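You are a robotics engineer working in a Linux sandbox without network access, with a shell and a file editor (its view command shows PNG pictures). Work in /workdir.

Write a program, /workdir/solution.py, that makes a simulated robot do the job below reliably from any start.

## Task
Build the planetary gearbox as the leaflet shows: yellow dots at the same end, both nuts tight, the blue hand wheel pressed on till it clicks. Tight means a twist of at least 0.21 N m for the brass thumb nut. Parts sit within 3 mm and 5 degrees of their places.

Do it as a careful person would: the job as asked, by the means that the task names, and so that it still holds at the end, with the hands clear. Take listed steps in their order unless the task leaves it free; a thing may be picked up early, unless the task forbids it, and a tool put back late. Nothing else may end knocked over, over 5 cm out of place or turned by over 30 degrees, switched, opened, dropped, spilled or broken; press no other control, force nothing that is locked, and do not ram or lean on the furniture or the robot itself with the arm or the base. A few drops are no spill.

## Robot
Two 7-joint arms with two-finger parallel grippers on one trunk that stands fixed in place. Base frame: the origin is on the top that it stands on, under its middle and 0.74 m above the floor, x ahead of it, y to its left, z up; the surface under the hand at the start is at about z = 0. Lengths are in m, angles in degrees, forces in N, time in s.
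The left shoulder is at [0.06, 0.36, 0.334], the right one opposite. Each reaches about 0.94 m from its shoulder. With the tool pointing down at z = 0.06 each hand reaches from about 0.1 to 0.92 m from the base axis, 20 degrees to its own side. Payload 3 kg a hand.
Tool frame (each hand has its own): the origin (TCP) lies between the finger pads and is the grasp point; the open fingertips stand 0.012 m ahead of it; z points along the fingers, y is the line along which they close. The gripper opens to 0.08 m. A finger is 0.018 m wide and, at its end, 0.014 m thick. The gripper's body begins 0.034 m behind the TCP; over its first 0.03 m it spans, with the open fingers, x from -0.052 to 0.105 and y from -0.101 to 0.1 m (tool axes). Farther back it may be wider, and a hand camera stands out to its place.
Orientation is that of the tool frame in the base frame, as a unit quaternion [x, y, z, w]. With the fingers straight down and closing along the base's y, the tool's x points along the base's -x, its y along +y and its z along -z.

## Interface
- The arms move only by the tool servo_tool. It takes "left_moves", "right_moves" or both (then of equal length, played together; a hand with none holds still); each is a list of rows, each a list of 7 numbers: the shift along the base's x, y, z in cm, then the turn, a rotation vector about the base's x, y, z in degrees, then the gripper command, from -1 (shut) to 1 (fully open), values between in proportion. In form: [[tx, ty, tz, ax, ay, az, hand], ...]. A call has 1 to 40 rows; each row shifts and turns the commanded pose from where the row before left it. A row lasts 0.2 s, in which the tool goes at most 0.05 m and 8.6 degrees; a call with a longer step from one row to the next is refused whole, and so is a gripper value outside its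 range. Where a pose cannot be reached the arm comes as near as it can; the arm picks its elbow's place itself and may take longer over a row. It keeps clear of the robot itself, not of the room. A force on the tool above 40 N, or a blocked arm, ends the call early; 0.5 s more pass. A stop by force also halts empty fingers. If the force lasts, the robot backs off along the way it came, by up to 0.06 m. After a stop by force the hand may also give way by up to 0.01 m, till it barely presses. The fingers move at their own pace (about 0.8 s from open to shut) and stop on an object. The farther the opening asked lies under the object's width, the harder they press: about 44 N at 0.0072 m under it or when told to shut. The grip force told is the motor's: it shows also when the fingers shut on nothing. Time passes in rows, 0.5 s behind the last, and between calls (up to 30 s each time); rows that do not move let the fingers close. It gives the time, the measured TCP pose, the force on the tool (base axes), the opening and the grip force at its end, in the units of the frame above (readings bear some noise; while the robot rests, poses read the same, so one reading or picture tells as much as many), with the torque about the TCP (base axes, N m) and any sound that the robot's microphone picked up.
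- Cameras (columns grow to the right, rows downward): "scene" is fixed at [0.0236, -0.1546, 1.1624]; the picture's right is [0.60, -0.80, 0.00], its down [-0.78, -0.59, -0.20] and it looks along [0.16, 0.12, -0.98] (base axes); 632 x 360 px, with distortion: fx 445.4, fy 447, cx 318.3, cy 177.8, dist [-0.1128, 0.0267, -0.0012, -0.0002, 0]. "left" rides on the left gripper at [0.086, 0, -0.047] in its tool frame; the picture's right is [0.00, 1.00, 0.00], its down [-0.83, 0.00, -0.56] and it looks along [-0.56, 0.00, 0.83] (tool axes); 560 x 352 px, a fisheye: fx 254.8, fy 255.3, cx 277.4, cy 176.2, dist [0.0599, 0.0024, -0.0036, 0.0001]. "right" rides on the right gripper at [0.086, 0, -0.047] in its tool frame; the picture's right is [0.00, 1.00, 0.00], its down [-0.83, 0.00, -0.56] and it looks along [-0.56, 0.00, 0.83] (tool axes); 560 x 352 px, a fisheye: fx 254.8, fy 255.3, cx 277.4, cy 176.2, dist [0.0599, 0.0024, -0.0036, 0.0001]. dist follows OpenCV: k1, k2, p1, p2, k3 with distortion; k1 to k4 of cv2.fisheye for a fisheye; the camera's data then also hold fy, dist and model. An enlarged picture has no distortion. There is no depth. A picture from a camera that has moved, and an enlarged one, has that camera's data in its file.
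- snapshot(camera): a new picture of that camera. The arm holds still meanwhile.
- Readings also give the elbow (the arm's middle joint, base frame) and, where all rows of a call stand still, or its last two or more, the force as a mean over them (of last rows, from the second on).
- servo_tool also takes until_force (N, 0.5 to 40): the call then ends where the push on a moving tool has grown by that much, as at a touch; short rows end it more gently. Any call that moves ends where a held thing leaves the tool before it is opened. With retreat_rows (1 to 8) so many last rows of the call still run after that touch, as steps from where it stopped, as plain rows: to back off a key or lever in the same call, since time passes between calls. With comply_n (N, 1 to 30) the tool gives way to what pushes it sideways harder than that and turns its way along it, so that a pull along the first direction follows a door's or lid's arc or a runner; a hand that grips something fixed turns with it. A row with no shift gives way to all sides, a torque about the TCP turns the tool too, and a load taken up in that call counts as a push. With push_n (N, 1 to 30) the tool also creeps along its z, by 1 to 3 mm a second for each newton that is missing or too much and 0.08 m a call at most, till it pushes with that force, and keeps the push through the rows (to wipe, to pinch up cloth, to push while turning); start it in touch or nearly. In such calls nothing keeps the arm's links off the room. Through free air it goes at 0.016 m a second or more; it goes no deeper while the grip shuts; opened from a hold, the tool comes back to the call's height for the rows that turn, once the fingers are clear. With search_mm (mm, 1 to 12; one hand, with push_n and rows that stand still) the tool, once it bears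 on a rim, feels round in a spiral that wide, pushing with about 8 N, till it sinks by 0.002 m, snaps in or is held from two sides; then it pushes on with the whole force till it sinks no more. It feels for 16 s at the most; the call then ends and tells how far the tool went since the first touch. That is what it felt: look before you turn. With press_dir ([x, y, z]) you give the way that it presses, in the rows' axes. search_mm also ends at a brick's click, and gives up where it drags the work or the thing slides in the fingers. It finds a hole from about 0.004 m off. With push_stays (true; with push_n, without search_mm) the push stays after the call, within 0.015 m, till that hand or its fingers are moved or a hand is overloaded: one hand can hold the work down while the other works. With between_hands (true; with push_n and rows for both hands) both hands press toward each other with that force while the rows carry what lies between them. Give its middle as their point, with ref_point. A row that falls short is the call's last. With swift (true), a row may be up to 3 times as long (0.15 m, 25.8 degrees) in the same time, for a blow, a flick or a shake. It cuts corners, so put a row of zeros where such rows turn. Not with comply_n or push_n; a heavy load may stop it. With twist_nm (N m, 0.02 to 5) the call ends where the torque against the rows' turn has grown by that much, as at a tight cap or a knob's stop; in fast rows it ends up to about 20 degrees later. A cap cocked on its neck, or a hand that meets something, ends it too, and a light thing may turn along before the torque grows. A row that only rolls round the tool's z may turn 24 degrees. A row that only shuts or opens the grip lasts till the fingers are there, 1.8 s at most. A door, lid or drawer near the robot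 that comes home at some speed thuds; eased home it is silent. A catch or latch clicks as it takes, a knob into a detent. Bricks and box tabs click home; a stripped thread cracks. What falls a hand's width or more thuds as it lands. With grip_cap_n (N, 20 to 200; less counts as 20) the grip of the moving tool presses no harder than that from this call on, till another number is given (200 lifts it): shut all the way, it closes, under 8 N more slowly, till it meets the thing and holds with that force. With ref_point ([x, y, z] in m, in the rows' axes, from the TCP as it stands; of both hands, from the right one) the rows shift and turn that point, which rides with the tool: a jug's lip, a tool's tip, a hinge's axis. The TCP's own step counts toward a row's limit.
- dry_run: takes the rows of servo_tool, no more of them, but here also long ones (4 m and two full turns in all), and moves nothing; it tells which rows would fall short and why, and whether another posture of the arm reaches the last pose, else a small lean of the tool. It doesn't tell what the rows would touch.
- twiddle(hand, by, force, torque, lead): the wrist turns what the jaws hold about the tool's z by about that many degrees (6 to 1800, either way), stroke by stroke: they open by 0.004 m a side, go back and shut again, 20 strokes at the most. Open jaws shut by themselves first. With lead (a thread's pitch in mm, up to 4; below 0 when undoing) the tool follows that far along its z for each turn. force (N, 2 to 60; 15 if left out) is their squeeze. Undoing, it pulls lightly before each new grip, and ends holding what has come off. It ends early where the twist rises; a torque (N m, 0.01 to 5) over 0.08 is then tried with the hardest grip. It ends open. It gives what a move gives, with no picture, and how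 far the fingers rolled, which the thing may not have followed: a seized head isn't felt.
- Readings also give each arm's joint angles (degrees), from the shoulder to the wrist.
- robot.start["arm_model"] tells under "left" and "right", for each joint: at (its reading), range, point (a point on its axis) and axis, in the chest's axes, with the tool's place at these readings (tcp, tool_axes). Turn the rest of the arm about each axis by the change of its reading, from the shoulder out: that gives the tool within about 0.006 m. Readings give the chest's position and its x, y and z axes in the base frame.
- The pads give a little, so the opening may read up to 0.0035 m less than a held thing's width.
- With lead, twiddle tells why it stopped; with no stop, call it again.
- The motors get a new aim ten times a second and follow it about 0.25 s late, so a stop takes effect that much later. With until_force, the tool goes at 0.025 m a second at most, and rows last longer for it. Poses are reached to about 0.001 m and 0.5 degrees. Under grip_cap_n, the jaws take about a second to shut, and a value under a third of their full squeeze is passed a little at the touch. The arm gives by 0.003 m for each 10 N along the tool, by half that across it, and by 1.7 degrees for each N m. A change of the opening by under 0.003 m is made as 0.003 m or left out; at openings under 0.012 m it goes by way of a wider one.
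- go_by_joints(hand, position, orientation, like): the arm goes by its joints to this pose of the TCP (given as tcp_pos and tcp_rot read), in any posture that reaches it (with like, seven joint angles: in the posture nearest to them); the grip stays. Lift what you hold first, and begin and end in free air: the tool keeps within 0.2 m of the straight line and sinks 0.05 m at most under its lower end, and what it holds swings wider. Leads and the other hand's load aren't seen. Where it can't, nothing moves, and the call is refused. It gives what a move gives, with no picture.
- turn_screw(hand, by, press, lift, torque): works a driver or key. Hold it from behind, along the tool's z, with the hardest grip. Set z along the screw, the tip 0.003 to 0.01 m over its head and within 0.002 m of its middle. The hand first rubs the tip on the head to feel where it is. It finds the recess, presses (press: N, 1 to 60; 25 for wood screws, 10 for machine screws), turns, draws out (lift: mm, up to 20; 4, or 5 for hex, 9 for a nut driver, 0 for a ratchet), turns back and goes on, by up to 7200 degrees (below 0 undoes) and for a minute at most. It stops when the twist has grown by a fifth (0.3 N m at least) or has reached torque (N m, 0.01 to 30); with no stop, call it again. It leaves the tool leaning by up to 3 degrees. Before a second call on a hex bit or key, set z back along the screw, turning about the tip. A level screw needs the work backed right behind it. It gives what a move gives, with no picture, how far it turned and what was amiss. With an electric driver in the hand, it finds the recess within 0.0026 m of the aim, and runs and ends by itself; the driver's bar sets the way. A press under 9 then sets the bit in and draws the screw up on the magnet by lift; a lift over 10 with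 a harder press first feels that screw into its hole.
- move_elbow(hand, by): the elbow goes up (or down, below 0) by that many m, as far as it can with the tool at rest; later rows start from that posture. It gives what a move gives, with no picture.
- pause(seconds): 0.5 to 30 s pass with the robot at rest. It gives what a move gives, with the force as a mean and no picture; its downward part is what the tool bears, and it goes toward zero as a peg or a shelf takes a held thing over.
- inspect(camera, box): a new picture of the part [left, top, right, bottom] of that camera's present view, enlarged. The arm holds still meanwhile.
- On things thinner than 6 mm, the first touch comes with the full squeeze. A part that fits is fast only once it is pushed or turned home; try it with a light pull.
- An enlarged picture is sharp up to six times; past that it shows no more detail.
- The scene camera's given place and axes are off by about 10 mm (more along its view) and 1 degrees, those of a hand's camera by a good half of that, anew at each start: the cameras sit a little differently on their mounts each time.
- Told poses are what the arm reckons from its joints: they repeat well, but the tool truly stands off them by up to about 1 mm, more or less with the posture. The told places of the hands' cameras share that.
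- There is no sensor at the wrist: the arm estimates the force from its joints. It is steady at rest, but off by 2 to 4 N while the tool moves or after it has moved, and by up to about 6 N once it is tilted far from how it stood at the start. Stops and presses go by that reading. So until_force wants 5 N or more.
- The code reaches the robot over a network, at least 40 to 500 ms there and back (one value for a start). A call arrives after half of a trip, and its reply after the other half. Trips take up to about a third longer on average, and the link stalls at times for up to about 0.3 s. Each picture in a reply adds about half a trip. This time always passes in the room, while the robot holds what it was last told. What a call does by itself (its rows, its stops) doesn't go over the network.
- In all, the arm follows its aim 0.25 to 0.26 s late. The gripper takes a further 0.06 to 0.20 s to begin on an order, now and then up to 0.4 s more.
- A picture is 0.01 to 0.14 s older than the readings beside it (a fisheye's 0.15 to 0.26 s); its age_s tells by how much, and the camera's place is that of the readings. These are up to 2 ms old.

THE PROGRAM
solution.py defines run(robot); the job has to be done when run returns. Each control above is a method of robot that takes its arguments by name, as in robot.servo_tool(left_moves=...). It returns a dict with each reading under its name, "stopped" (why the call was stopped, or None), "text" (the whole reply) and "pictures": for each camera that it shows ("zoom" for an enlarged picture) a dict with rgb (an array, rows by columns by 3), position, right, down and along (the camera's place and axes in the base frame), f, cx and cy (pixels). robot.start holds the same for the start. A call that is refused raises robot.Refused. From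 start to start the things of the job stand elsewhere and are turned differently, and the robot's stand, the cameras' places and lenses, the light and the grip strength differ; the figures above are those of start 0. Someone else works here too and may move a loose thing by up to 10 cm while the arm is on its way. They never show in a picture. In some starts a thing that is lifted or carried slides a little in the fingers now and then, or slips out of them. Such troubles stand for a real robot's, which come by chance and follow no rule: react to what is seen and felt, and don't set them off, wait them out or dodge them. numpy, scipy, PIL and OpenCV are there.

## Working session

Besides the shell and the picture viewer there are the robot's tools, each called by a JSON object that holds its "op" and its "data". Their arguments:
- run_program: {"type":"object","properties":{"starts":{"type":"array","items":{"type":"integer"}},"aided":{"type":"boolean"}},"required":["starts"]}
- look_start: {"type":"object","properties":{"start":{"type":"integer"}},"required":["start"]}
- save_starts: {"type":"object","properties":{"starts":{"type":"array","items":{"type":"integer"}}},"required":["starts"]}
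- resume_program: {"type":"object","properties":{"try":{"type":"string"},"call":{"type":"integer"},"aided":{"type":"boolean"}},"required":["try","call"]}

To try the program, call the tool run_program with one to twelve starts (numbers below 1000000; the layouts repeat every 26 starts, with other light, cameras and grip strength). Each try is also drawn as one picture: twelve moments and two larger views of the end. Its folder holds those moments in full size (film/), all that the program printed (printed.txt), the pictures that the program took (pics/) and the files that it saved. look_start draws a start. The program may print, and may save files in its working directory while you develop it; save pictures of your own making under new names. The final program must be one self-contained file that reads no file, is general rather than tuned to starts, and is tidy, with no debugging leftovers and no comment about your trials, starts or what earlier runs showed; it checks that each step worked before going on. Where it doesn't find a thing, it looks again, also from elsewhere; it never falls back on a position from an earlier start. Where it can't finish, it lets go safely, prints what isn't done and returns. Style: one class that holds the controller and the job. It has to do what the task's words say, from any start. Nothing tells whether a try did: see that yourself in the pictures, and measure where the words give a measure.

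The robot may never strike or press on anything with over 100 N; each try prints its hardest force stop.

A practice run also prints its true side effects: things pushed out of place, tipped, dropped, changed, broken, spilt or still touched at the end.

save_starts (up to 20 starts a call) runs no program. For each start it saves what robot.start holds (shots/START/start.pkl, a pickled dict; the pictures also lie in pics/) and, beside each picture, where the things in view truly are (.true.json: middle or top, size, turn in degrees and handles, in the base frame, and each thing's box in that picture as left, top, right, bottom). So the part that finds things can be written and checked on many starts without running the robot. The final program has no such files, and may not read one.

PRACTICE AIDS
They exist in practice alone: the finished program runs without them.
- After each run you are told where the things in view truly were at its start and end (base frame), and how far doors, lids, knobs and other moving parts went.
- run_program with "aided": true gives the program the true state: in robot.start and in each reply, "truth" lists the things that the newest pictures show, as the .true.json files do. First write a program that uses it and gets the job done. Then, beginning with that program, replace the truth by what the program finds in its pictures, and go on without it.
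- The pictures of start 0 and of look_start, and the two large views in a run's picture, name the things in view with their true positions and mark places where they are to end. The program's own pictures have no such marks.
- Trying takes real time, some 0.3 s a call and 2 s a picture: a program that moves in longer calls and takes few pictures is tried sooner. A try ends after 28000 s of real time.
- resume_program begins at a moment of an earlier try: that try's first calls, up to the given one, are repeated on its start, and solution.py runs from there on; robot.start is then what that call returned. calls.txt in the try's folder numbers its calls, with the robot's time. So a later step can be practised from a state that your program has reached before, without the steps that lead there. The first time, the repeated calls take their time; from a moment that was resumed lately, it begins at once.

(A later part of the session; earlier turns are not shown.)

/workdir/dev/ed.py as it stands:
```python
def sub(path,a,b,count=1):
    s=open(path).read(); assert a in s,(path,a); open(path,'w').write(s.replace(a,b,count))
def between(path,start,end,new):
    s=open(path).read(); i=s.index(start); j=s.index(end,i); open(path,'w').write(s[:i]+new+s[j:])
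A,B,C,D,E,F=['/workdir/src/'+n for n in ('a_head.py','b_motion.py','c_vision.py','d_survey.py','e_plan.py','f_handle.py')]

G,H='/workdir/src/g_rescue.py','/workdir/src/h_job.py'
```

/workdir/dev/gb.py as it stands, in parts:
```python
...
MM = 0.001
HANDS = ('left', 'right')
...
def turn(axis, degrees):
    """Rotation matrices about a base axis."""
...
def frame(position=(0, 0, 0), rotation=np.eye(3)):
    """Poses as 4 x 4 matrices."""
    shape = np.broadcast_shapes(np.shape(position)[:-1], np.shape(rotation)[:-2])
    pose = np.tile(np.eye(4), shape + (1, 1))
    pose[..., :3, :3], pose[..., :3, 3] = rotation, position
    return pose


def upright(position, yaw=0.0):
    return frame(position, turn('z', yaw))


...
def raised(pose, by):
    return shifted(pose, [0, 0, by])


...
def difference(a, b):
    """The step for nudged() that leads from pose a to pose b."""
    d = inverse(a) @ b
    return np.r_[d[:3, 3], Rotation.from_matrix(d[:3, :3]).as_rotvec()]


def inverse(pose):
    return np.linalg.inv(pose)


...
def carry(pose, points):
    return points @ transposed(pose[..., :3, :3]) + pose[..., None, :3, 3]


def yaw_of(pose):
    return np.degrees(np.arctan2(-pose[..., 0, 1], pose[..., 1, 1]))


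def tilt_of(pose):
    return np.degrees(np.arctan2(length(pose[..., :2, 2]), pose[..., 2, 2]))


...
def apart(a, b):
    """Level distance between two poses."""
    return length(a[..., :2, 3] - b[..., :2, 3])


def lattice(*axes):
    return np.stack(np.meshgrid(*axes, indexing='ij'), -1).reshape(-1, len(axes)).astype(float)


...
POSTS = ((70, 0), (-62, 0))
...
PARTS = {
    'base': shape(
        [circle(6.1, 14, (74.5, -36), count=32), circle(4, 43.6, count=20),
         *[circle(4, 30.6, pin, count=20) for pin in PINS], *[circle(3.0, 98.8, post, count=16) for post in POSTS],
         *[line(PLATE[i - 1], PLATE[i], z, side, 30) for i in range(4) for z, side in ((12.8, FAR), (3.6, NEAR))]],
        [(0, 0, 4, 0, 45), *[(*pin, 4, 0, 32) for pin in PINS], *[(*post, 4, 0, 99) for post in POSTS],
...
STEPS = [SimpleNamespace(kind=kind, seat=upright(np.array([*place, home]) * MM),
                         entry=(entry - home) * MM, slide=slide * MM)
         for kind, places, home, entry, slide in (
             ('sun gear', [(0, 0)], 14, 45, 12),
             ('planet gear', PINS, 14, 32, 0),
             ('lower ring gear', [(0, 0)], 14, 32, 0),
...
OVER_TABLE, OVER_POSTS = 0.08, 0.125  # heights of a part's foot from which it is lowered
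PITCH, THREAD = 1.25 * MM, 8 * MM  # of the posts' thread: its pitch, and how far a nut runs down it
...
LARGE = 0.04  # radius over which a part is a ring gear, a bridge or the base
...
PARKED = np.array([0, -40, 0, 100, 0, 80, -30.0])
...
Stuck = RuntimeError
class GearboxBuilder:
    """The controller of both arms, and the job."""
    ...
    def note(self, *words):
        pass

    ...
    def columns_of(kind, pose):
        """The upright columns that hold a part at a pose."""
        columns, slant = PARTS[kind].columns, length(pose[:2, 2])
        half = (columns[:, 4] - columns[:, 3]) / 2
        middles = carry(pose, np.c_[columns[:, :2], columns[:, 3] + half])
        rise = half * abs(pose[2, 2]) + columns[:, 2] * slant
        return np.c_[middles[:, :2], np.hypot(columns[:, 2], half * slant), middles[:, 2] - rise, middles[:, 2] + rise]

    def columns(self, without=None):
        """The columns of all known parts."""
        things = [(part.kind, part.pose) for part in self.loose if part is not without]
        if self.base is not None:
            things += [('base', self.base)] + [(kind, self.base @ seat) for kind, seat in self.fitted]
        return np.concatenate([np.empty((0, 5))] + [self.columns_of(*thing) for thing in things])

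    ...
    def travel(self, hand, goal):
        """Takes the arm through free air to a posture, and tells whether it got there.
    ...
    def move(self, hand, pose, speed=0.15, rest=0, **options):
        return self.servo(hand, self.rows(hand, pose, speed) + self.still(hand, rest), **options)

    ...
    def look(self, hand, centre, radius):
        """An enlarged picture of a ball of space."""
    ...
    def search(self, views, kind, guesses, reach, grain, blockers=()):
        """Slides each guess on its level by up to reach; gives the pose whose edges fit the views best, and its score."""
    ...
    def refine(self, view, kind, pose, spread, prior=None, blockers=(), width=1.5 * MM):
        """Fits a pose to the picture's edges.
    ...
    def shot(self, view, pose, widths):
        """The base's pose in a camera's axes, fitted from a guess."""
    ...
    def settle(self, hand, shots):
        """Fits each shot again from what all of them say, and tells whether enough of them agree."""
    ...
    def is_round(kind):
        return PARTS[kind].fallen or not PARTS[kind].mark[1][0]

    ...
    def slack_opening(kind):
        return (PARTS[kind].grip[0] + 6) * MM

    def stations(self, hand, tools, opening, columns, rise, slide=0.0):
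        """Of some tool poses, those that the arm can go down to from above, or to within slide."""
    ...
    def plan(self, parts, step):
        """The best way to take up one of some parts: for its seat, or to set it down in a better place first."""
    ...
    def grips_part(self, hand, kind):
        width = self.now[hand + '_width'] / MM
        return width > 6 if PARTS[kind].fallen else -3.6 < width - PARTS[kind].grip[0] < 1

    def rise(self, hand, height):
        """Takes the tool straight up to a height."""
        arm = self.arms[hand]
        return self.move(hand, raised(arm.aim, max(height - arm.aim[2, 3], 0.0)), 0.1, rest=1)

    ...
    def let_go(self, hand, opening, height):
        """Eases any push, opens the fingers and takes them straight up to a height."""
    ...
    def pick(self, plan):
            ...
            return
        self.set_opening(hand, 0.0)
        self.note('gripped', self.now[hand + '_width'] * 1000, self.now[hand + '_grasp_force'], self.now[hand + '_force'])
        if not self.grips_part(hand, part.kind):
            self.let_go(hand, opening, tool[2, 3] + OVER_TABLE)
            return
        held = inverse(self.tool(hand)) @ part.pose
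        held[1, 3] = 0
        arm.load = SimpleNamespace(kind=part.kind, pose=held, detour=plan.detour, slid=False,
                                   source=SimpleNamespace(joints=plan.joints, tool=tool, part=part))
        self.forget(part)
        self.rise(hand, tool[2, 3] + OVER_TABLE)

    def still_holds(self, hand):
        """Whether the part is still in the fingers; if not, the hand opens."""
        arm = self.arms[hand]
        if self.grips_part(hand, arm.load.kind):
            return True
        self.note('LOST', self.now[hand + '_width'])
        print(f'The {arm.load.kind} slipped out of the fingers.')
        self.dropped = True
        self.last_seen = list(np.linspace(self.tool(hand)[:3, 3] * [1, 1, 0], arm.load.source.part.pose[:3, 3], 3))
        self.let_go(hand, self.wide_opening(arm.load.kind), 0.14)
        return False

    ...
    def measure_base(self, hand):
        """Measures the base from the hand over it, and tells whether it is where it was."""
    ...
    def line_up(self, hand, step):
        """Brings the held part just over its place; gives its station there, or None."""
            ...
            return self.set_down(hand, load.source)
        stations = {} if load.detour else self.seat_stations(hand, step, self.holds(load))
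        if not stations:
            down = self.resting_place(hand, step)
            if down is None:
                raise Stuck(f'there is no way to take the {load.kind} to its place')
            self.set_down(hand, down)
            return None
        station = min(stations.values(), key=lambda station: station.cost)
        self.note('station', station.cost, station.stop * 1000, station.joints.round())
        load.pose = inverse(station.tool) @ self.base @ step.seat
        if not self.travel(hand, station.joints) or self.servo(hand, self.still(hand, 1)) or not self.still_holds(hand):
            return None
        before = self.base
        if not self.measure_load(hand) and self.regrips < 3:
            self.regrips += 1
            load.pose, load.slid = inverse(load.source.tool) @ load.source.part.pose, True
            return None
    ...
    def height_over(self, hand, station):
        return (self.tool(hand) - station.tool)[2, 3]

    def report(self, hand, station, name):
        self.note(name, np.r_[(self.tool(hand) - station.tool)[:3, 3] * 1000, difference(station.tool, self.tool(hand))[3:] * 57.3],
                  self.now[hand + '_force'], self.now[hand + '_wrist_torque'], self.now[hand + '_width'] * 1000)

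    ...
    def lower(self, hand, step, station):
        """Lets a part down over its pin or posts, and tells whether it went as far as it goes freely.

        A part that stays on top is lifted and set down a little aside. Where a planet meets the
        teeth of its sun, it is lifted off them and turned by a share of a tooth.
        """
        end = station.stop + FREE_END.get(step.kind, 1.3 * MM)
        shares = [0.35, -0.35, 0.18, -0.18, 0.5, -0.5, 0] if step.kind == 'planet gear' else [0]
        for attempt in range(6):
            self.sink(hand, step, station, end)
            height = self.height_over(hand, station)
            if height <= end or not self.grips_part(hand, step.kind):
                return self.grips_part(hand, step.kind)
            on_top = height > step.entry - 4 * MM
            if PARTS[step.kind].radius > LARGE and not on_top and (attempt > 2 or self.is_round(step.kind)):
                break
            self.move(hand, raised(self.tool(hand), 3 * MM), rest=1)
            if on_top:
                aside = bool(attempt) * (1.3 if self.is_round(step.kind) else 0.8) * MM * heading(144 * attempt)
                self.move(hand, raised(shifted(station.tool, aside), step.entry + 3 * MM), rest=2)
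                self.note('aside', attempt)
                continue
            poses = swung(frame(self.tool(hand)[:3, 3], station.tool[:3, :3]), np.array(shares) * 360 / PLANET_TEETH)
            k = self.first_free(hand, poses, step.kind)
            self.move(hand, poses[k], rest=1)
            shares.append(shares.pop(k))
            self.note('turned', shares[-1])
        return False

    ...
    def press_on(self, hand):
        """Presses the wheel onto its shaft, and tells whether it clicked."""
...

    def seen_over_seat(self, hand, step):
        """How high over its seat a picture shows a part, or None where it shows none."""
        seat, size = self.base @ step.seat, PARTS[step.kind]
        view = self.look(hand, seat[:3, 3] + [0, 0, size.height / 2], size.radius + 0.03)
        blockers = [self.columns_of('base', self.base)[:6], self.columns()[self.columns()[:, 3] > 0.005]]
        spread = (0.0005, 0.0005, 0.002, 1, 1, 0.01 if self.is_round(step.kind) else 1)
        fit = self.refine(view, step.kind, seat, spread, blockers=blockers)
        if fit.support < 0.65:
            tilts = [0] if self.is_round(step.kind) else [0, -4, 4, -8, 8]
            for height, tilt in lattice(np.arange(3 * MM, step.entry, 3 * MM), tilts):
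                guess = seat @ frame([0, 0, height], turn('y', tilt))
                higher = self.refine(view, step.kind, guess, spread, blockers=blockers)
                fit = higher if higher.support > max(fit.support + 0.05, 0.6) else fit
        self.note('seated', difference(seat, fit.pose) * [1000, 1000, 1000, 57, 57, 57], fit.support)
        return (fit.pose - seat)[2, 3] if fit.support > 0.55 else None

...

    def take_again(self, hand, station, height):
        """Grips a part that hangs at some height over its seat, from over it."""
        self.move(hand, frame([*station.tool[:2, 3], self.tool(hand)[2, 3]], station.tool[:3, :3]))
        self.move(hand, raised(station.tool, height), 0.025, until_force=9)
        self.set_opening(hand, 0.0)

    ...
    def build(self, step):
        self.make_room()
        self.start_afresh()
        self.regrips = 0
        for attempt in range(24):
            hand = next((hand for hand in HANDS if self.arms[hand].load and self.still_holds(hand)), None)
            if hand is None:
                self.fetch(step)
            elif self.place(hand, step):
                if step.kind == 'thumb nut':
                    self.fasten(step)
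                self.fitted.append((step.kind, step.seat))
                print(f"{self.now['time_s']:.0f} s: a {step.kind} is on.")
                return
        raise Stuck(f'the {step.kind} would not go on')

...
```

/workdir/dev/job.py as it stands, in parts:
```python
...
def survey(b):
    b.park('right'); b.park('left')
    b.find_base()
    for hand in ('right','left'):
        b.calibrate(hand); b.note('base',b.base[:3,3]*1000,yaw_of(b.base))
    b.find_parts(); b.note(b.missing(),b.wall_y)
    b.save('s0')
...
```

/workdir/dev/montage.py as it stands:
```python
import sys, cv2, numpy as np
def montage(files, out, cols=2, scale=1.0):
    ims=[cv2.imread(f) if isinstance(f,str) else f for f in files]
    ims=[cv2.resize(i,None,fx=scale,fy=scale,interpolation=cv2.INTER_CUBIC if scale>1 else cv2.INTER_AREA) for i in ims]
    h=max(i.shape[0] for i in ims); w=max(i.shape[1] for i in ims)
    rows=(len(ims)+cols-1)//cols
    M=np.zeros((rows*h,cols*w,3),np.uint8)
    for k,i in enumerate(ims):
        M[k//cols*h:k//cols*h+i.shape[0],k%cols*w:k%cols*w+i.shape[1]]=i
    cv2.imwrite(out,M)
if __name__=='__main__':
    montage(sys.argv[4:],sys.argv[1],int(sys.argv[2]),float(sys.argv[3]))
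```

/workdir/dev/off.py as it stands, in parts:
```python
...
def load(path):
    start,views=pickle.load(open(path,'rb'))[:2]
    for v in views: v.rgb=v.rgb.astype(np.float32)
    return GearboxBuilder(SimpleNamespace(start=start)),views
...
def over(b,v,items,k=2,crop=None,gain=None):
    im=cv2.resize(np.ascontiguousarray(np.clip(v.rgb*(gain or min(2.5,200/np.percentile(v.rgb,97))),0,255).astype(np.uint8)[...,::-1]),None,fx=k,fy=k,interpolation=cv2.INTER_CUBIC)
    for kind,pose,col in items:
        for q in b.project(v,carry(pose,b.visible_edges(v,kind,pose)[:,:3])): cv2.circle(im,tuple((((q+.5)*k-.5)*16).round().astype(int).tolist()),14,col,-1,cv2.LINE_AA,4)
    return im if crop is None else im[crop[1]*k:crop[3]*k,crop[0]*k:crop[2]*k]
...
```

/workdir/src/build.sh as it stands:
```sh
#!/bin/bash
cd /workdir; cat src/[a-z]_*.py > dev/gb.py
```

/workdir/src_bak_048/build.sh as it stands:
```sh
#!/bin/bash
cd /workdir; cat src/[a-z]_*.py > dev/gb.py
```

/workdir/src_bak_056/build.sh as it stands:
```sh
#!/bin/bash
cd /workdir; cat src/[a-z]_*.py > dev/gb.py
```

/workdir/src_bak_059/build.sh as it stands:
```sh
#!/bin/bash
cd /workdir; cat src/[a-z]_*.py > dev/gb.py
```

View /tmp/m.png

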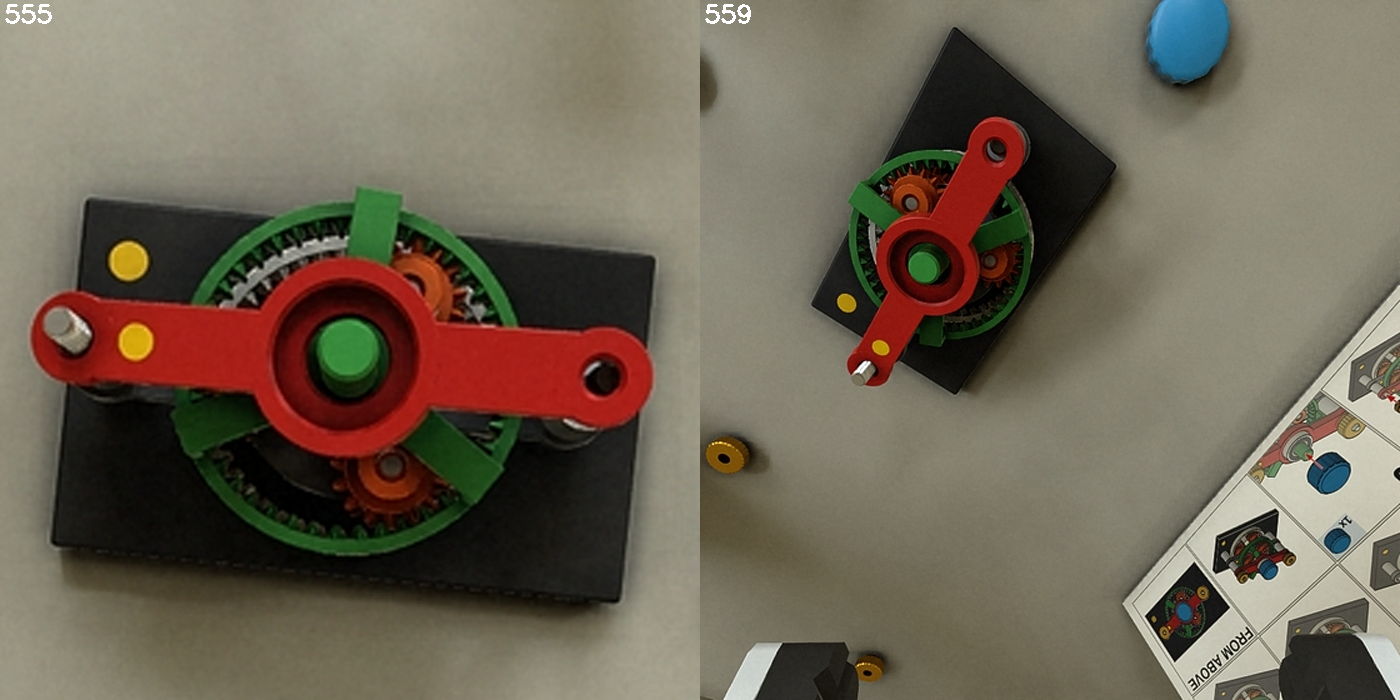

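{"op": "save_starts", "data": {"starts": [1008]}}

```text
shots/1008: start.pkl, pics/000_scene.true.json, pics/000_right.true.json, pics/000_left.true.json
```

```bash
cd /workdir; cat >> dev/off.py <<'EOF'
def picview(b,run,n,hand,opening=.04):
    J=json.load(open(f'/workdir/runs/{run}/pics/{n:03d}_zoom.json')); rgb=cv2.imread(f'/workdir/runs/{run}/pics/{n:03d}_zoom.png')[...,::-1].astype(np.float32)
    tool=frame(J['position'],np.c_[J['right'],J['down'],J['along']])@inverse(b.arms[hand].told_mount)
    return SimpleNamespace(hand=hand,tool=tool,rgb=np.ascontiguousarray(rgb),f=J['f'],centre=np.array([J['cx'],J['cy']]),opening=opening,joints={h:PARKED for h in HANDS},slopes={})
def fresh(start): return GearboxBuilder(SimpleNamespace(start=pickle.load(open(f'/workdir/shots/{start}/start.pkl','rb'))))
EOF
OMP_NUM_THREADS=1 python3 - <<'EOF'
import sys; sys.path.insert(0,'/workdir/dev')
from off import *
b=fresh(1008); run='060_start1008'
for h in HANDS: print(h,b.arms[h].lens['f'])
hand='right'
import glob
ns=sorted(int(f[-13:-10]) for f in glob.glob(f'runs/{run}/pics/*_zoom.json')); print(ns[:26])
base=upright([.267,-.083,0],-95)
b.base=base
# calibrate on the early shots
for hand in ('right',):
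    shots=[]
    for n in ns[6:20]:
        v=picview(b,run,n,hand,.08)
        f=b.search([v],'base',base@upright([0,0,0],np.arange(-3,4,1.5)),.03,1.5*MM); s=b.shot(v,f.pose,(6*MM,2*MM)); print(n,round(s.support,2),round(v.f),v.tool[:3,3].round(3))
        if s.support>.5: shots.append(s)
    print(b.settle(hand,shots[:5])); print(difference(b.arms[hand].told_mount,b.arms[hand].mount)*U,b.base[:3,3],yaw_of(b.base))
pickle.dump((b.arms['right'].mount,b.base),open('/tmp/cal1008.pkl','wb'))
EOF
```

```text
left 254.8
right 254.8
[5, 8, 12, 15, 21, 24, 28, 32, 36, 40, 44, 48, 52, 59, 63, 67, 71, 75, 80, 91, 92, 100, 104, 114, 115, 125]
28 0.0 410 [ 0.52 -0.45  0.28]
32 0.0 410 [ 0.23 -0.49  0.28]
36 0.97 518 [ 0.23 -0.07  0.19]
40 0.98 518 [ 0.34 -0.1   0.18]
44 0.99 516 [ 0.29 -0.04  0.19]
48 0.95 517 [ 0.28 -0.05  0.19]
52 0.98 518 [ 0.24 -0.03  0.19]
59 0.95 518 [ 0.23 -0.08  0.19]
63 0.92 517 [ 0.3  -0.08  0.19]
67 0.98 518 [ 0.26 -0.13  0.19]
71 0.94 518 [ 0.26 -0.16  0.18]
75 0.99 520 [ 0.31 -0.05  0.19]
80 0.0 1194 [0.26 0.08 0.1 ]
91 1.0 1044 [ 0.27 -0.08  0.15]
True
[-2.88 -4.48  2.42  0.08  0.17  0.63] [ 0.27 -0.08 -0.  ] -94.59023030381006
```

```bash
cd /workdir; OMP_NUM_THREADS=1 python3 - <<'EOF'
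import sys; sys.path.insert(0,'/workdir/dev')
from off import *
b=fresh(1008); run='060_start1008'; hand='right'
b.arms[hand].mount,b.base=pickle.load(open('/tmp/cal1008.pkl','rb'))
b.fitted=[(s.kind,s.seat) for s in STEPS[:14]]
v1,v2=picview(b,run,529,hand,.046),picview(b,run,530,hand,.046)
print('tool',v1.tool[:3,3]*1000,yaw_of(v1.tool),tilt_of(v1.tool),yaw_of(b.base))
held=upright([*b.base[:2,3],.125],yaw_of(b.base))
bl=[b.columns_of(k,b.base@s) for k,s in b.fitted]+[b.columns_of('bearing bridge',held)]
f=b.refine(v2,'base',b.base,(0.002,0.002,0.0005,.15,.15,1),blockers=bl,width=2.5*MM); print('base',difference(b.base,f.pose)*U,f.support); B=f.pose
res=[]
for t in (-8,-4,0,4,8):
  for dz in (0,-3):
    g=raised(held,dz*MM)@frame([0,0,0],turn('y',t))
    p=b.search([v1],'bearing bridge',g@upright([0,0,0],np.arange(-6,7.)),.005,.4*MM).pose
    for _ in range(2): f=b.refine(v1,'bearing bridge',p,(.003,.003,.003,3,3,3)); p=f.pose
    res.append(f); print(t,dz,difference(held,p)*U,round(f.support,2),'holes',(carry(inverse(B)@p,np.array([[.07,0,0],[-.062,0,0]]))*1000).round(1).tolist())
best=max(res,key=lambda f:f.support)
montage([over(b,v1,[('bearing bridge',best.pose,(0,255,0))],1),over(b,v2,[('base',B,(255,0,255)),('bearing bridge',best.pose,(0,255,0))],1)],'/tmp/m.png',2,1.4)
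EOF
```

```text
tool [269.01 -81.61 138.28] 104.55458596264863 179.69822637010526 -94.59023030381006
base [ 0.04 -0.03  0.18  0.09 -0.03 -0.  ] 0.9257993
-8 0 [ 0.53  0.43 -0.72 -0.01 -4.88  1.53] 0.4 holes [[70.3, 2.5, 130.0], [-61.2, -1.0, 118.9]]
-8 -3 [-1.18 -0.56 -2.6  -2.25 -7.2   4.61] 0.36 holes [[68.1, 5.5, 130.8], [-62.5, -5.5, 114.6]]
-4 0 [ 0.51  0.81 -0.48  1.25 -3.18  1.95] 0.48 holes [[70.4, 3.4, 128.2], [-61.3, -1.1, 120.9]]
-4 -3 [-1.4  -0.29 -2.    0.1  -2.33  0.88] 0.48 holes [[68.5, 1.0, 125.6], [-63.3, -1.0, 120.3]]
0 0 [-0.05  0.38 -0.06 -0.71  0.09 -0.12] 0.76 holes [[70.0, 0.5, 124.6], [-62.0, 0.7, 124.9]]
0 -3 [-0.04  0.44 -0.24  0.86 -0.47  0.13] 0.74 holes [[70.0, 0.8, 125.1], [-62.0, 0.5, 124.1]]
4 0 [-0.4   0.1   0.34 -1.39  3.92 -2.65] 0.45 holes [[69.4, -3.0, 120.4], [-62.2, 3.2, 129.4]]
4 -3 [-4.16 -1.64 -2.44 -0.87  3.95 -3.32] 0.48 holes [[65.6, -5.5, 117.6], [-65.9, 2.2, 126.6]]
8 0 [-0.29 -1.49 -0.59  1.9   8.71 -6.4 ] 0.39 holes [[68.5, -8.9, 113.5], [-61.2, 5.5, 133.7]]
8 -3 [-5.78 -0.33 -2.74 -0.38  7.43 -3.34] 0.43 holes [[63.5, -4.2, 113.0], [-67.1, 3.5, 130.1]]
```

View /tmp/m.png

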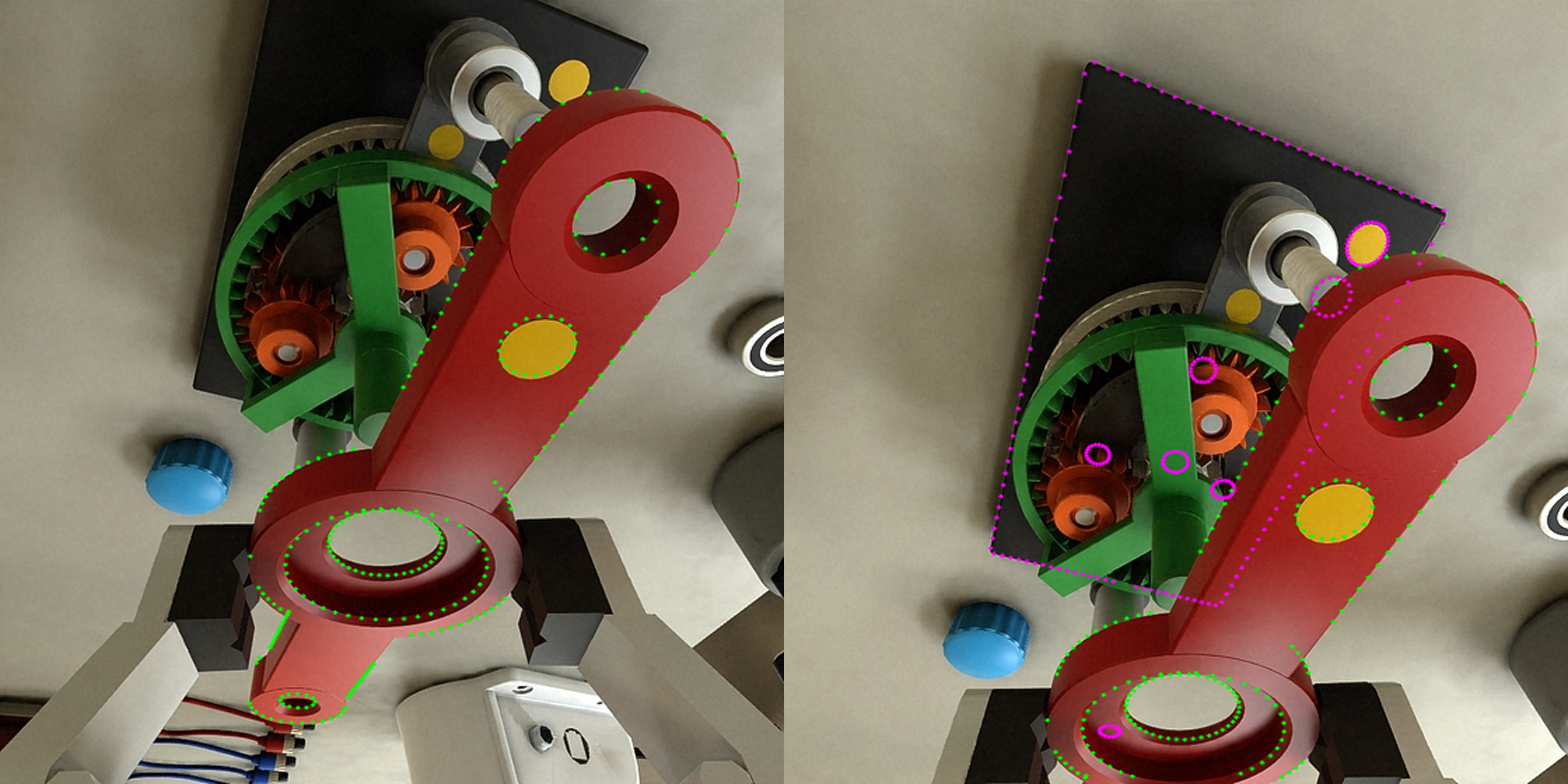

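```bash
cd /workdir; python3 - <<'EOF'
import glob,re
for f in sorted(glob.glob('runs/0[45]*/log.txt')):
    if not re.match(r'runs/0(43|46|48|56|57)',f): continue
    L=open(f).read().splitlines(); cur=None; out={}
    for l in L:
        m=re.search(r'PLAN ([a-z ]+?) (left|right)',l)
        if m: cur=m[1]
        if cur and 'bridge' in cur:
            m=re.search(r'\] (down|seated) \[([^\]]*)\]',l)
            if m:
                v=[float(x) for x in m[2].split()]
                out.setdefault(cur,[]).append(f"{v[2]:.0f}" if m[1]=='down' else f"S({v[2]:.0f},{v[4]:.0f})")
            if 'LOST' in l: out.setdefault(cur,[]).append('LOST')
    print(f[5:-8],' | '.join(' '.join(v) for v in out.values()))
EOF
```

```text
043_start15 0 S(1,0)
043_start17 10 0 S(0,-0) | 26 26 13 15 14 13 13 13 13 S(-0,0) S(0,0) S(0,-0) S(-1,-0)
043_start18 20 4 1 S(1,-0) | 2 -0 S(0,-0)
043_start20 0 S(0,-0) | -1 S(-0,-0)
043_start23 34 20 16 9 4 -0 S(-0,-0) | 15 7 4 -0 S(-0,-0)
043_start25 30 29 10 1 S(1,0) | 16 9 3 3 3 3 3 3 0 S(0,-0)
043_start3 29 0 S(0,-0) | -1 S(0,0)
043_start4 17 5 0 S(0,-0) | -0 S(0,-0)
043_start8 9 0 S(0,-0) | 2 -0 S(0,-0)
046_start41 1 S(1,-0) | -0 S(1,-0)
046_start57 0 S(-0,0)
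046_start58 13 0 S(0,-0) | -0 S(0,-0)
046_start59 LOST
046_start62 0 S(0,0) | -0 S(-0,-0)
046_start66 0 S(0,-0) | 1 S(-0,-0)
046_start68 29 15 5 1 S(1,-0) | 2 -0 S(-0,-0)
046_start69 -0 S(0,0) | -1 S(-0,-0)
046_start73 48 41 34 24 18 13 12 8 7 4 1 S(-0,-0) | 25 17 15 11 5 1 S(-0,-1)
048_start31 53 32 20 8 0 S(0,-0) | 23 7 1 S(-0,-0)
048_start33 53 7 0 S(-0,-0) | 22 15 11 8 4 1 S(0,0)
048_start37 52 31 18 10 8 5 3 2 1 S(0,-0) | 21 8 -0 S(0,-0)
048_start38 52 4 0 S(0,-0) | 22 -1 S(0,-0)
048_start45 53 34 16 10 8 5 4 5 3 2 2 2 1 1 S(0,-0)
048_start48 53 8 0 S(1,0)
048_start50 53 13 0 S(0,0) | 22 3 -0 S(-0,-0)
048_start52 53 9 0 S(1,0) | 22 -0 S(0,-0)
048_start65 53 0 S(0,-0)
056_start100 54 24 1 S(1,-0) | 22 0 S(0,-0)
056_start102 53 38 31 27 19 10 3 -0 S(0,0) | 21 8 2 -0 S(-0,-0)
056_start81 53 1 S(0,-0) | 22 2 -1 S(-0,-0)
056_start86 54 14 0 S(0,0) | 23 18 17 17 17 17 17 17 LOST
056_start93 54 1 S(0,-0) | 21 -0 S(1,0)
056_start95 52 4 0 S(1,-0) | 23 4 -0 S(-0,-1)
056_start96 
056_start97 53 10 3 2 0 S(1,0) | 22 -0 S(0,-0)
056_start99 53 27 27 26 26 26 26 26 27 27 52 46 45 45 45 45 46 46 45 53 45 45 45 45 30 26 26 26 26 26 53 26 26 26 26 26 26 26 26 53 27 27 27 26 26 26 27 26 53 42 26 26 26 26 26 26 26 26 53 47 45 45 26 25 26 26 26 25 52 26 26 26 26 26 26 26
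057_start81 53 0 S(0,-0) | LOST 22 8 2 -0 S(0,0)
057_start86 53 9 1 S(0,0) | 21 6 -0 S(-0,0)
057_start95 LOST 53 20 1 S(1,-0) | 22 9 2 -0 S(-0,-0)
057_start96 53 13 1 S(0,-0) | 22 -0 S(0,-0)
057_start97 53 0 S(0,-0) | 21 -0 S(0,-0)
057_start99 53 0 S(-0,-0) | 21 -1 S(-0,-0)
```

```bash
cd /workdir; grep -A32 "PLAN bearing bridge" runs/056_start86/log.txt | cut -c1-170 | head -40; python3 - <<'EOF'
import glob,re
for f in sorted(glob.glob('runs/0[45]*/log.txt')):
    if not re.match(r'runs/0(48|56|57)',f): continue
    L=open(f).read().splitlines(); cur=None
    for i,l in enumerate(L):
        m=re.search(r'PLAN ([a-z ]+?) (left|right)',l)
        if m: cur=m[1]
        if cur and 'bridge' in cur and '] above' in l:
            d=[x for x in L[i+1:i+4] if '] down' in x]
            print(f[5:-8],cur[:4],re.search(r'\[([^\]]*)\]',l[l.index('above'):])[1],'->',d[0][d[0].index('down')+5:][:95] if d else '')
EOF
```

```text
[375 612s 794r] PLAN bearing bridge left 9.02 False [ 439.35 -410.92] [  77.   68.  -21.   59.   12.   28. -161.]
[381 627s 805r] close bearing bridge [-0.09  0.01  0.  ] 0.95
[384 631s 808r] at grip [ 0.44  0.42 -0.49] None
[385 632s 809r] gripped 46.3 34.1 [-0.6, 1.4, 1.3]
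[386 634s 811r] station 1.9 0.0 [  79.   35.  -12.  110.  -18.    7. -145.]
[388 637s 814r]   true load [4.05 2.27 0.25] [155.  47.   8.] {'yaw': -85.0, 'tilt': 8, 'foot_top_z': [0.113, 0.141]}
[389 637s 816r] in hand 0 [ 0.53  0.1  -0.38 -0.39 -0.29  2.46] 0.59
[390 637s 817r] base [-1.18  0.28 -0.03 -0.    0.   -0.03] 1.0
[392 640s 821r] above [ 0.09  0.62 32.92 -0.17  0.08 -0.3 ] [-0.1, 0.5, 2.4] [-0.1, 0.11, 0.06] 46.3
[393 642s 832r] down [-0.11  0.32 22.92 -0.5   0.18  0.14] [-0.1, 1.4, 4.3] [-0.01, 0.02, -0.18] 46.1
[394 646s 852r] down [-0.31  0.52 18.12 -0.31 -0.1   0.4 ] [-0.1, 2.1, 4.5] [0.01, -0.06, -0.2] 46.1
[395 650s 867r] down [-0.41  0.62 16.62 -0.35 -0.09  0.55] [-0.1, 2.3, 5.1] [0.05, -0.03, -0.28] 46.1
[397 652s 879r] turned 0.35
[398 655s 897r] down [ 0.59  1.02 17.42  0.07  0.21 -0.4 ] [-0.7, 4.2, 5.6] [-0.04, -0.08, -0.06] 46.1
[400 657s 909r] turned -0.35
[401 661s 926r] down [ 0.79  1.32 17.22  0.09  0.05 -0.29] [-0.6, 3.5, 6.2] [-0.06, -0.05, -0.04] 45.8
[403 663s 937r] turned 0.18
[404 666s 954r] down [ 0.49  1.12 17.32  0.08 -0.24  0.13] [-1.7, 3.8, 5.8] [-0.04, -0.12, 0.02] 45.8
[406 669s 964r] turned -0.18
[407 672s 980r] down [ 0.49  1.12 17.22 -0.07 -0.04  0.09] [-1.2, 3.4, 6.3] [0.05, -0.09, 0.0] 45.8
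[409 674s 991r] turned 0.5
[410 678s 1006r] down [ 0.39  1.12 17.32 -0.12 -0.14  0.08] [-0.9, 3.6, 6.3] [-0.01, -0.04, -0.06] 45.8
[412 680s 1015r] turned -0.5
[413 680s 1021r]   stop: stopped in row 3 (left hand): the held thing left the tool; the commanded pose is now the measu
[413 681s 1021r] LOST 0.02
[473 776s 1100r] TROUBLE Traceback (most recent call last):
  File "/workdir/dev/gb.py", line 2005, in work
    self.build(step)
    ~~~~~~~~~~^^^^^^
  File "/workdir/dev/dbg.py", line 40, in build
    super().build(step); s.save(f's{i+1}')
    ~~~~~~~~~~~~~^^^^^^
  File "/workdir/dev/gb.py", line 1971, in build
048_start31 pin   0.01  0.32 63.93  0.18 -0.18 -0.1  -> [ 0.41 -0.08 52.83  0.18 -0.18 -0.21] [-0.2, -2.7, 3.2] [0.31, -0.27, 0.19] 62.7
048_start31 bear  0.2   0.39 32.39 -0.13 -0.08 -0.16 -> [ 0.2  -0.11 22.59  0.35  0.27 -0.16] [-0.8, -1.9, 1.4] [0.18, -0.12, 0.18] 47.0
048_start33 pin  -0.15  0.25 63.93 -0.1   0.03 -0.08 -> [-0.05  0.25 53.03 -0.1   0.03 -0.08] [0.3, -0.9, -0.3] [0.03, 0.26, 0.12] 62.6
048_start33 bear  0.21 -0.55 32.9   0.04  0.15 -0.11 -> [ 0.01  0.15 22.    0.05  0.27 -0.22] [0.1, 2.3, 2.3] [-0.13, 0.01, 0.23] 46.2
048_start37 pin   0.18  0.41 64.06  0.03 -0.24 -0.22 -> [ 0.28  0.11 52.46  0.03 -0.24 -0.07] [0.2, -1.0, 1.5] [0.01, 0.14, 0.31] 62.5
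048_start37 bear -0.31  0.78 32.65 -0.22 -0.09 -0.25 -> [ 0.09 -0.02 21.45 -0.22 -0.09 -0.3 ] [1.1, 0.2, 1.9] [-0.22, 0.23, 0.05] 46.9
048_start38 pin   0.34  0.32 64.24  0.16  0.1  -0.06 -> [ 0.44  0.12 52.04  0.16  0.1  -0.06] [0.5, -0.3, 1.0] [0.01, -0.02, 0.2] 62.3
048_start38 bear -0.07 -0.24 32.99  0.02  0.03  0.03 -> [ 0.13  0.06 21.79  0.02  0.03  0.03] [-0.4, 0.3, -0.6] [0.14, -0.08, 0.19] 46.7
048_start45 pin  -0.41  0.52 63.95 -0.18 -0.13 -0.01 -> [ 0.09  0.12 53.15 -0.29 -0.16 -0.38] [2.5, -1.5, 3.1] [0.18, 0.04, 0.4] 62.6
048_start48 pin   0.15 -0.17 63.77  0.07 -0.14 -0.18 -> [ 0.05 -0.27 52.77  0.07 -0.14 -0.18] [1.6, -1.2, 0.1] [-0.04, 0.22, 0.16] 62.9
048_start50 pin   0.03  0.03 64.45 -0.13  0.01  0.17 -> [ 0.03 -0.37 52.65 -0.13  0.01  0.17] [-1.1, -0.8, 1.0] [0.07, 0.04, 0.23] 63.0
048_start50 bear  0.54 -0.07 32.61 -0.08 -0.17  0.03 -> [ 0.54 -0.17 21.91 -0.08 -0.17  0.13] [2.7, 0.7, -0.6] [-0.05, 0.23, 0.04] 47.0
048_start52 pin  -0.08 -0.21 64.04 -0.09  0.1  -0.04 -> [ 0.12  0.19 53.14 -0.09  0.1  -0.15] [0.2, 0.3, 1.7] [-0.1, -0.08, -0.16] 62.7
048_start52 bear -0.05 -0.05 32.73  0.11 -0.32  0.17 -> [-0.05 -0.25 21.83  0.09 -0.31  0.33] [-0.1, 0.7, 0.1] [-0.18, -0.17, 0.14] 46.2
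048_start65 pin   0.11  0.01 64.03  0.17 -0.09  0.03 -> [ 0.61  0.11 52.93  0.17 -0.09 -0.13] [0.4, -1.0, -0.7] [0.03, 0.06, 0.09] 62.8
056_start100 pin  -0.09 -0.42 63.63 -0.16 -0.08 -0.01 -> [-0.09 -0.22 53.63 -0.16 -0.08 -0.01] [0.5, 0.4, 1.0] [-0.05, 0.12, 0.09] 62.9
056_start100 bear -0.27 -0.18 32.93 -0.25  0.03  0.12 -> [-0.07 -0.08 21.93 -0.25  0.03  0.12] [0.1, 0.2, 0.0] [-0.15, 0.0, 0.16] 46.6
056_start102 pin  -0.66  0.08 64.18 -0.04 -0.27 -0.04 -> [-0.06  0.08 52.78 -0.04 -0.27 -0.04] [-0.4, 2.1, 3.1] [-0.45, -0.3, 0.03] 63.4
056_start102 bear -0.28  0.3  32.67 -0.08 -0.25  0.21 -> [-0.08  0.2  21.27 -0.19 -0.2   0.21] [2.5, -2.5, 0.8] [0.26, 0.05, 0.21] 46.9
056_start81 pin   0.22  0.11 63.41  0.02 -0.35  0.12 -> [ 0.22  0.31 53.11  0.02 -0.35  0.12] [-0.1, -0.1, 0.3] [-0.06, -0.18, 0.12] 64.3
056_start81 bear -0.02  0.16 32.29 -0.04 -0.03 -0.07 -> [ 0.18 -0.04 21.89  0.11 -0.1  -0.18] [-1.6, 0.5, 1.4] [-0.19, 0.02, 0.22] 47.3
056_start86 pin  -0.51 -0.15 63.61  0.04 -0.01  0.05 -> [-0.21 -0.35 53.51 -0.   -0.11  0.05] [1.2, -0.9, 1.1] [0.14, 0.13, 0.14] 63.1
056_start86 bear  0.09  0.62 32.92 -0.17  0.08 -0.3  -> [-0.11  0.32 22.92 -0.5   0.18  0.14] [-0.1, 1.4, 4.3] [-0.01, 0.02, -0.18] 46.1
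056_start93 pin   0.04  0.57 63.46 -0.05 -0.24  0.08 -> [-0.26  0.27 53.56 -0.05 -0.24  0.08] [-0.9, -0.8, -2.0] [0.0, -0.13, -0.17] 63.2
056_start93 bear  0.   -0.41 32.84 -0.1   0.13 -0.1  -> [ 0.    0.39 21.44 -0.1   0.13 -0.1 ] [-0.8, -0.3, -0.4] [0.12, -0.23, -0.03] 46.4
056_start95 pin  -0.08 -0.24 64.16  0.21 -0.27 -0.06 -> [ 0.12  0.46 52.36  0.21 -0.27 -0.06] [-0.2, -0.4, -0.5] [0.02, -0.09, 0.03] 62.6
056_start95 bear -0.05  0.44 32.48 -0.06  0.06 -0.1  -> [-0.25  0.04 22.68 -0.06  0.06 -0.1 ] [-1.6, -1.0, 0.0] [0.16, -0.12, 0.07] 46.9
056_start97 pin  -0.01  0.44 63.99  0.02 -0.19  0.04 -> [ 0.09  0.24 52.59  0.02 -0.19  0.04] [-1.1, 1.6, 2.8] [-0.19, -0.17, 0.2] 63.3
056_start97 bear  0.09  0.07 33.01  0.07 -0.02  0.22 -> [ 0.09  0.37 22.31  0.07 -0.02  0.22] [-0.3, 0.3, -1.8] [0.04, -0.13, 0.09] 47.0
056_start99 pin  -0.39 -0.42 64.01 -0.16 -0.01 -0.11 -> [ 0.41 -0.02 52.61 -0.16 -0.01 -0.11] [1.9, -0.9, -2.4] [0.05, 0.22, 0.15] 62.7
056_start99 pin  -0.31  0.21 64.39 -0.06  0.03  0.14 -> [ 0.29  0.01 51.99  0.01  0.18  0.14] [1.5, 0.2, -1.1] [-0.15, 0.22, 0.2] 62.7
056_start99 pin   0.36  0.18 64.14 -0.26 -0.09  0.11 -> [ 0.26  0.18 53.44 -0.3   0.01 -0.25] [3.9, 1.0, -2.9] [-0.07, 0.2, 0.2] 63.0
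056_start99 pin   0.4   0.32 64.06 -0.23  0.11 -0.15 -> [ 0.4   0.12 52.66 -0.23  0.11 -0.15] [1.5, 0.8, -3.1] [-0.22, 0.21, 0.17] 63.0
056_start99 pin   0.6   0.08 63.77 -0.1  -0.16 -0.13 -> [ 0.6   0.08 53.17  0.01 -0.11 -0.12] [2.9, 2.2, 0.2] [-0.35, 0.24, 0.17] 63.0
056_start99 pin   0.36  0.44 64.45 -0.13 -0.14  0.21 -> [ 0.46  0.14 52.65 -0.13 -0.14  0.06] [2.1, 0.8, -0.4] [-0.09, 0.05, 0.12] 62.7
056_start99 pin   0.67  0.   64.61 -0.06  0.07  0.02 -> [ 0.67  0.1  52.61 -0.06  0.07  0.02] [1.3, -0.9, -0.3] [0.0, 0.2, 0.1] 63.0
056_start99 pin  -0.03  0.27 64.33 -0.33 -0.07  0.02 -> [ 0.67 -0.13 52.13 -0.27  0.69  0.17] [1.7, -0.7, 0.2] [-0.05, 0.2, 0.28] 63.0
057_start81 pin   0.25 -0.29 63.77 -0.13  0.07  0.17 -> [ 0.15 -0.09 52.87 -0.13  0.07  0.17] [-0.8, 0.7, -0.3] [-0.17, -0.08, 0.04] 63.6
057_start81 bear -0.15  0.14 32.6  -0.13 -0.26  0.29 -> [-0.15  0.04 22.2  -0.13 -0.26  0.29] [-0.3, 0.8, 1.5] [-0.24, 0.01, 0.05] 46.6
057_start86 pin   0.15  0.1  63.72 -0.03 -0.1   0.03 -> [ 0.35  0.2  52.82 -0.03 -0.1   0.03] [0.9, -1.9, 0.5] [0.14, 0.22, 0.05] 63.1
057_start86 bear -0.17  0.08 33.32 -0.01 -0.2  -0.09 -> [-0.17  0.18 21.42 -0.01 -0.2  -0.09] [-1.3, -0.3, 1.4] [0.13, -0.06, 0.05] 46.6
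057_start95 pin  -0.25 -0.09 64.    0.14 -0.16 -0.14 -> [ 0.25 -0.09 52.6   0.14 -0.16 -0.14] [0.0, 0.4, 0.7] [-0.02, 0.03, -0.01] 64.0
057_start95 bear -0.08  0.61 32.84  0.03 -0.36 -0.23 -> [ 0.02  0.21 21.54  0.03 -0.36 -0.34] [-1.6, -1.3, 2.0] [0.12, -0.1, -0.05] 46.9
057_start96 pin  -0.62  0.36 63.69  0.17  0.03  0.09 -> [-0.12 -0.04 53.49 -0.19  0.4  -0.02] [1.2, -0.4, 0.1] [-0.12, -0.01, 0.18] 63.5
057_start96 bear  0.35 -0.24 32.62  0.36  0.02  0.03 -> [-0.05 -0.04 21.82  0.36  0.02 -0.08] [-0.4, 0.2, -1.0] [-0.12, -0.03, 0.12] 47.0
057_start97 pin  -0.1   0.04 64.04  0.11 -0.34  0.15 -> [-0.4  -0.16 52.94 -0.08  0.11  0.15] [-1.9, 1.5, -0.7] [-0.12, -0.16, -0.05] 62.9
057_start97 bear -0.28 -0.18 33.34  0.03 -0.03 -0.04 -> [-0.48  0.02 21.14  0.03 -0.03 -0.04] [-2.4, -0.2, -1.5] [-0.09, -0.4, -0.02] 46.6
057_start99 pin   0.    0.04 63.52  0.24  0.1  -0.14 -> [ 0.2   0.24 52.92  0.24  0.1  -0.25] [3.3, 0.3, 0.7] [-0.06, 0.29, 0.16] 63.0
057_start99 bear  0.08  0.37 33.11 -0.18 -0.09  0.33 -> [-0.02 -0.03 21.01  0.44 -0.13  0.08] [-1.7, 0.8, -2.0] [-0.21, -0.11, 0.04] 46.8
```

```bash
cd /workdir; cp -r src src_bak_060; python3 - <<'EOF'
import sys; sys.path.insert(0,'dev')
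from ed import *
between(F,'    def seen_over_seat(self','    def take_again','''    def pose_over_seat(self, hand, step):
        """How a picture shows a part to lie, on the axes of its seat; None where it shows none there."""
        seat, size = self.base @ step.seat, PARTS[step.kind]
        view = self.look(hand, seat[:3, 3] + [0, 0, size.height / 2], size.radius + 0.03)
        blockers = [self.columns_of('base', self.base)[:6], self.columns()[self.columns()[:, 3] > 0.005]]
        spread = (0.0005, 0.0005, 0.002, 1, 1, 0.01 if self.is_round(step.kind) else 1)
        fit = self.refine(view, step.kind, seat, spread, blockers=blockers)
        for height in np.arange(3 * MM, step.entry, 3 * MM) if fit.support < 0.65 else ():
            guess = raised(seat, height)
            if not self.is_round(step.kind):
                drops, tilts = lattice([0, 1.5 * MM], np.arange(-13.5, 14, 1.5)).T
                guesses = guess @ frame(drops[:, None] * [0, 0, -1], turn('y', tilts))
                guess = self.search([view], step.kind, guesses, 1.5 * MM, 0.5 * MM, blockers).pose
            higher = self.refine(view, step.kind, guess, spread, blockers=blockers)
            fit = higher if higher.support > max(fit.support + 0.05, 0.6) else fit
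        self.note('seated', difference(seat, fit.pose) * [1000, 1000, 1000, 57, 57, 57], fit.support)
        return inverse(seat) @ fit.pose if fit.support > 0.55 else None

    def seen_over_seat(self, hand, step):
        """How high over its seat a picture shows a part, or None where it shows none."""
        pose = self.pose_over_seat(hand, step)
        return None if pose is None else pose[2, 3]

    def level(self, hand, step):
        """Turns a gripped bridge that hangs tilted on the posts about its higher hole, and tells whether it was tilted."""
        for attempt in range(3):
            pose, seat = self.pose_over_seat(hand, step), self.base @ step.seat
            if pose is None or tilt_of(pose) < 3:
                return attempt > 0
            top = carry(pose, np.c_[POSTS, [0, 0]] * MM)[:, 2].max()
            self.arms[hand].aim = self.tool(hand)
            self.move(hand, raised(seat, top) @ inverse(seat @ pose) @ self.tool(hand), 0.006, rest=1, comply_n=3)
            self.note('levelled', self.now[hand + '_force'], self.now[hand + '_wrist_torque'], self.now[hand + '_width'])
        return True

    def place(self, hand, step):
        """Puts the held part in its seat, or a nut onto its thread, and tells whether that is done."""
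        load = self.arms[hand].load
        station = self.line_up(hand, step) if self.still_holds(hand) else None
        if load.lost and load.station and apart(self.tool(hand), load.station.tool) < 0.03:
            station = load.station if self.travel(hand, load.station.joints) else None
        if station is None:
            return False
        self.report(hand, station, 'above')
        clear = station.tool[2, 3] - step.seat[2, 3] + OVER_POSTS
        for attempt in range(4):
            home = self.lower(hand, step, station)
            height, held = self.height_over(hand, station), self.grips_part(hand, step.kind)
            if held and not home and height > (step.entry if PARTS[step.kind].radius < LARGE else 6 * MM):
                self.rise(hand, clear)
                if self.grips_part(hand, step.kind):
                    self.arms[hand].load, load.slid, load.lost = load, True, False
                    return False
                held = False
            if home and step.kind == 'hand wheel':
                home = self.press_on(hand)
            self.let_go(hand, self.slack_opening(step.kind), clear)
            seen = self.seen_over_seat(hand, step)
            if seen is None and (home or not held):
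                if not home:
                    self.dropped, self.last_seen = True, [self.base[:3, 3], *self.last_seen * load.lost]
                return home
            seated = seen is not None and seen < 4 * MM + THREAD * (step.kind == 'thumb nut')
            if seated and (home or step.kind != 'hand wheel'):
                return True
            before = self.base
            self.measure_base(hand)
            station.tool = self.base @ inverse(before) @ station.tool
            self.take_again(hand, station, max(height if seen is None else seen, station.stop))
        raise Stuck(f'the {step.kind} does not go home')

''')
sub(F,"""            if PARTS[step.kind].radius > LARGE and not on_top and (attempt > 2 or self.is_round(step.kind)):
                break
""","""            if PARTS[step.kind].radius > LARGE and not on_top:
                if self.is_round(step.kind) or self.level(hand, step) or attempt > 2:
                    break
""")
sub(F,"detour=plan.detour, slid=False,\n","detour=plan.detour, slid=False, lost=False, station=None,\n")
sub(F,"""        self.dropped = True
        self.last_seen = list""","""        self.dropped = arm.load.lost = True
        self.last_seen = list""")
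sub(F,"        station = min(stations.values(), key=lambda station: station.cost)\n        self.note('station'","        station = load.station = min(stations.values(), key=lambda station: station.cost)\n        self.note('station'")
sub(H,"if self.arms[hand].load and self.still_holds(hand)), None)","if self.arms[hand].load), None)")
EOF
bash src/build.sh; cat > solution.py <<'EOF'
import os; os.environ['OMP_NUM_THREADS']='1'; os.environ['OPENBLAS_NUM_THREADS']='1'
import sys; sys.path.insert(0,'/workdir/dev')
from job import *
def run(robot):
    b=D(robot); b.limit=7000; b.survey()
EOF
cat dev/job.py
```

```text
import sys; sys.path.insert(0,'/workdir/dev')
from dbg import *
def survey(b):
    b.park('right'); b.park('left')
    b.find_base()
    for hand in ('right','left'):
        b.calibrate(hand); b.note('base',b.base[:3,3]*1000,yaw_of(b.base))
    b.find_parts(); b.note(b.missing(),b.wall_y)
    b.save('s0')
def steps(b,last=19):
    for i in range(len(b.fitted),last):
        b.build(STEPS[i]); b.save(f's{i+1}')
```

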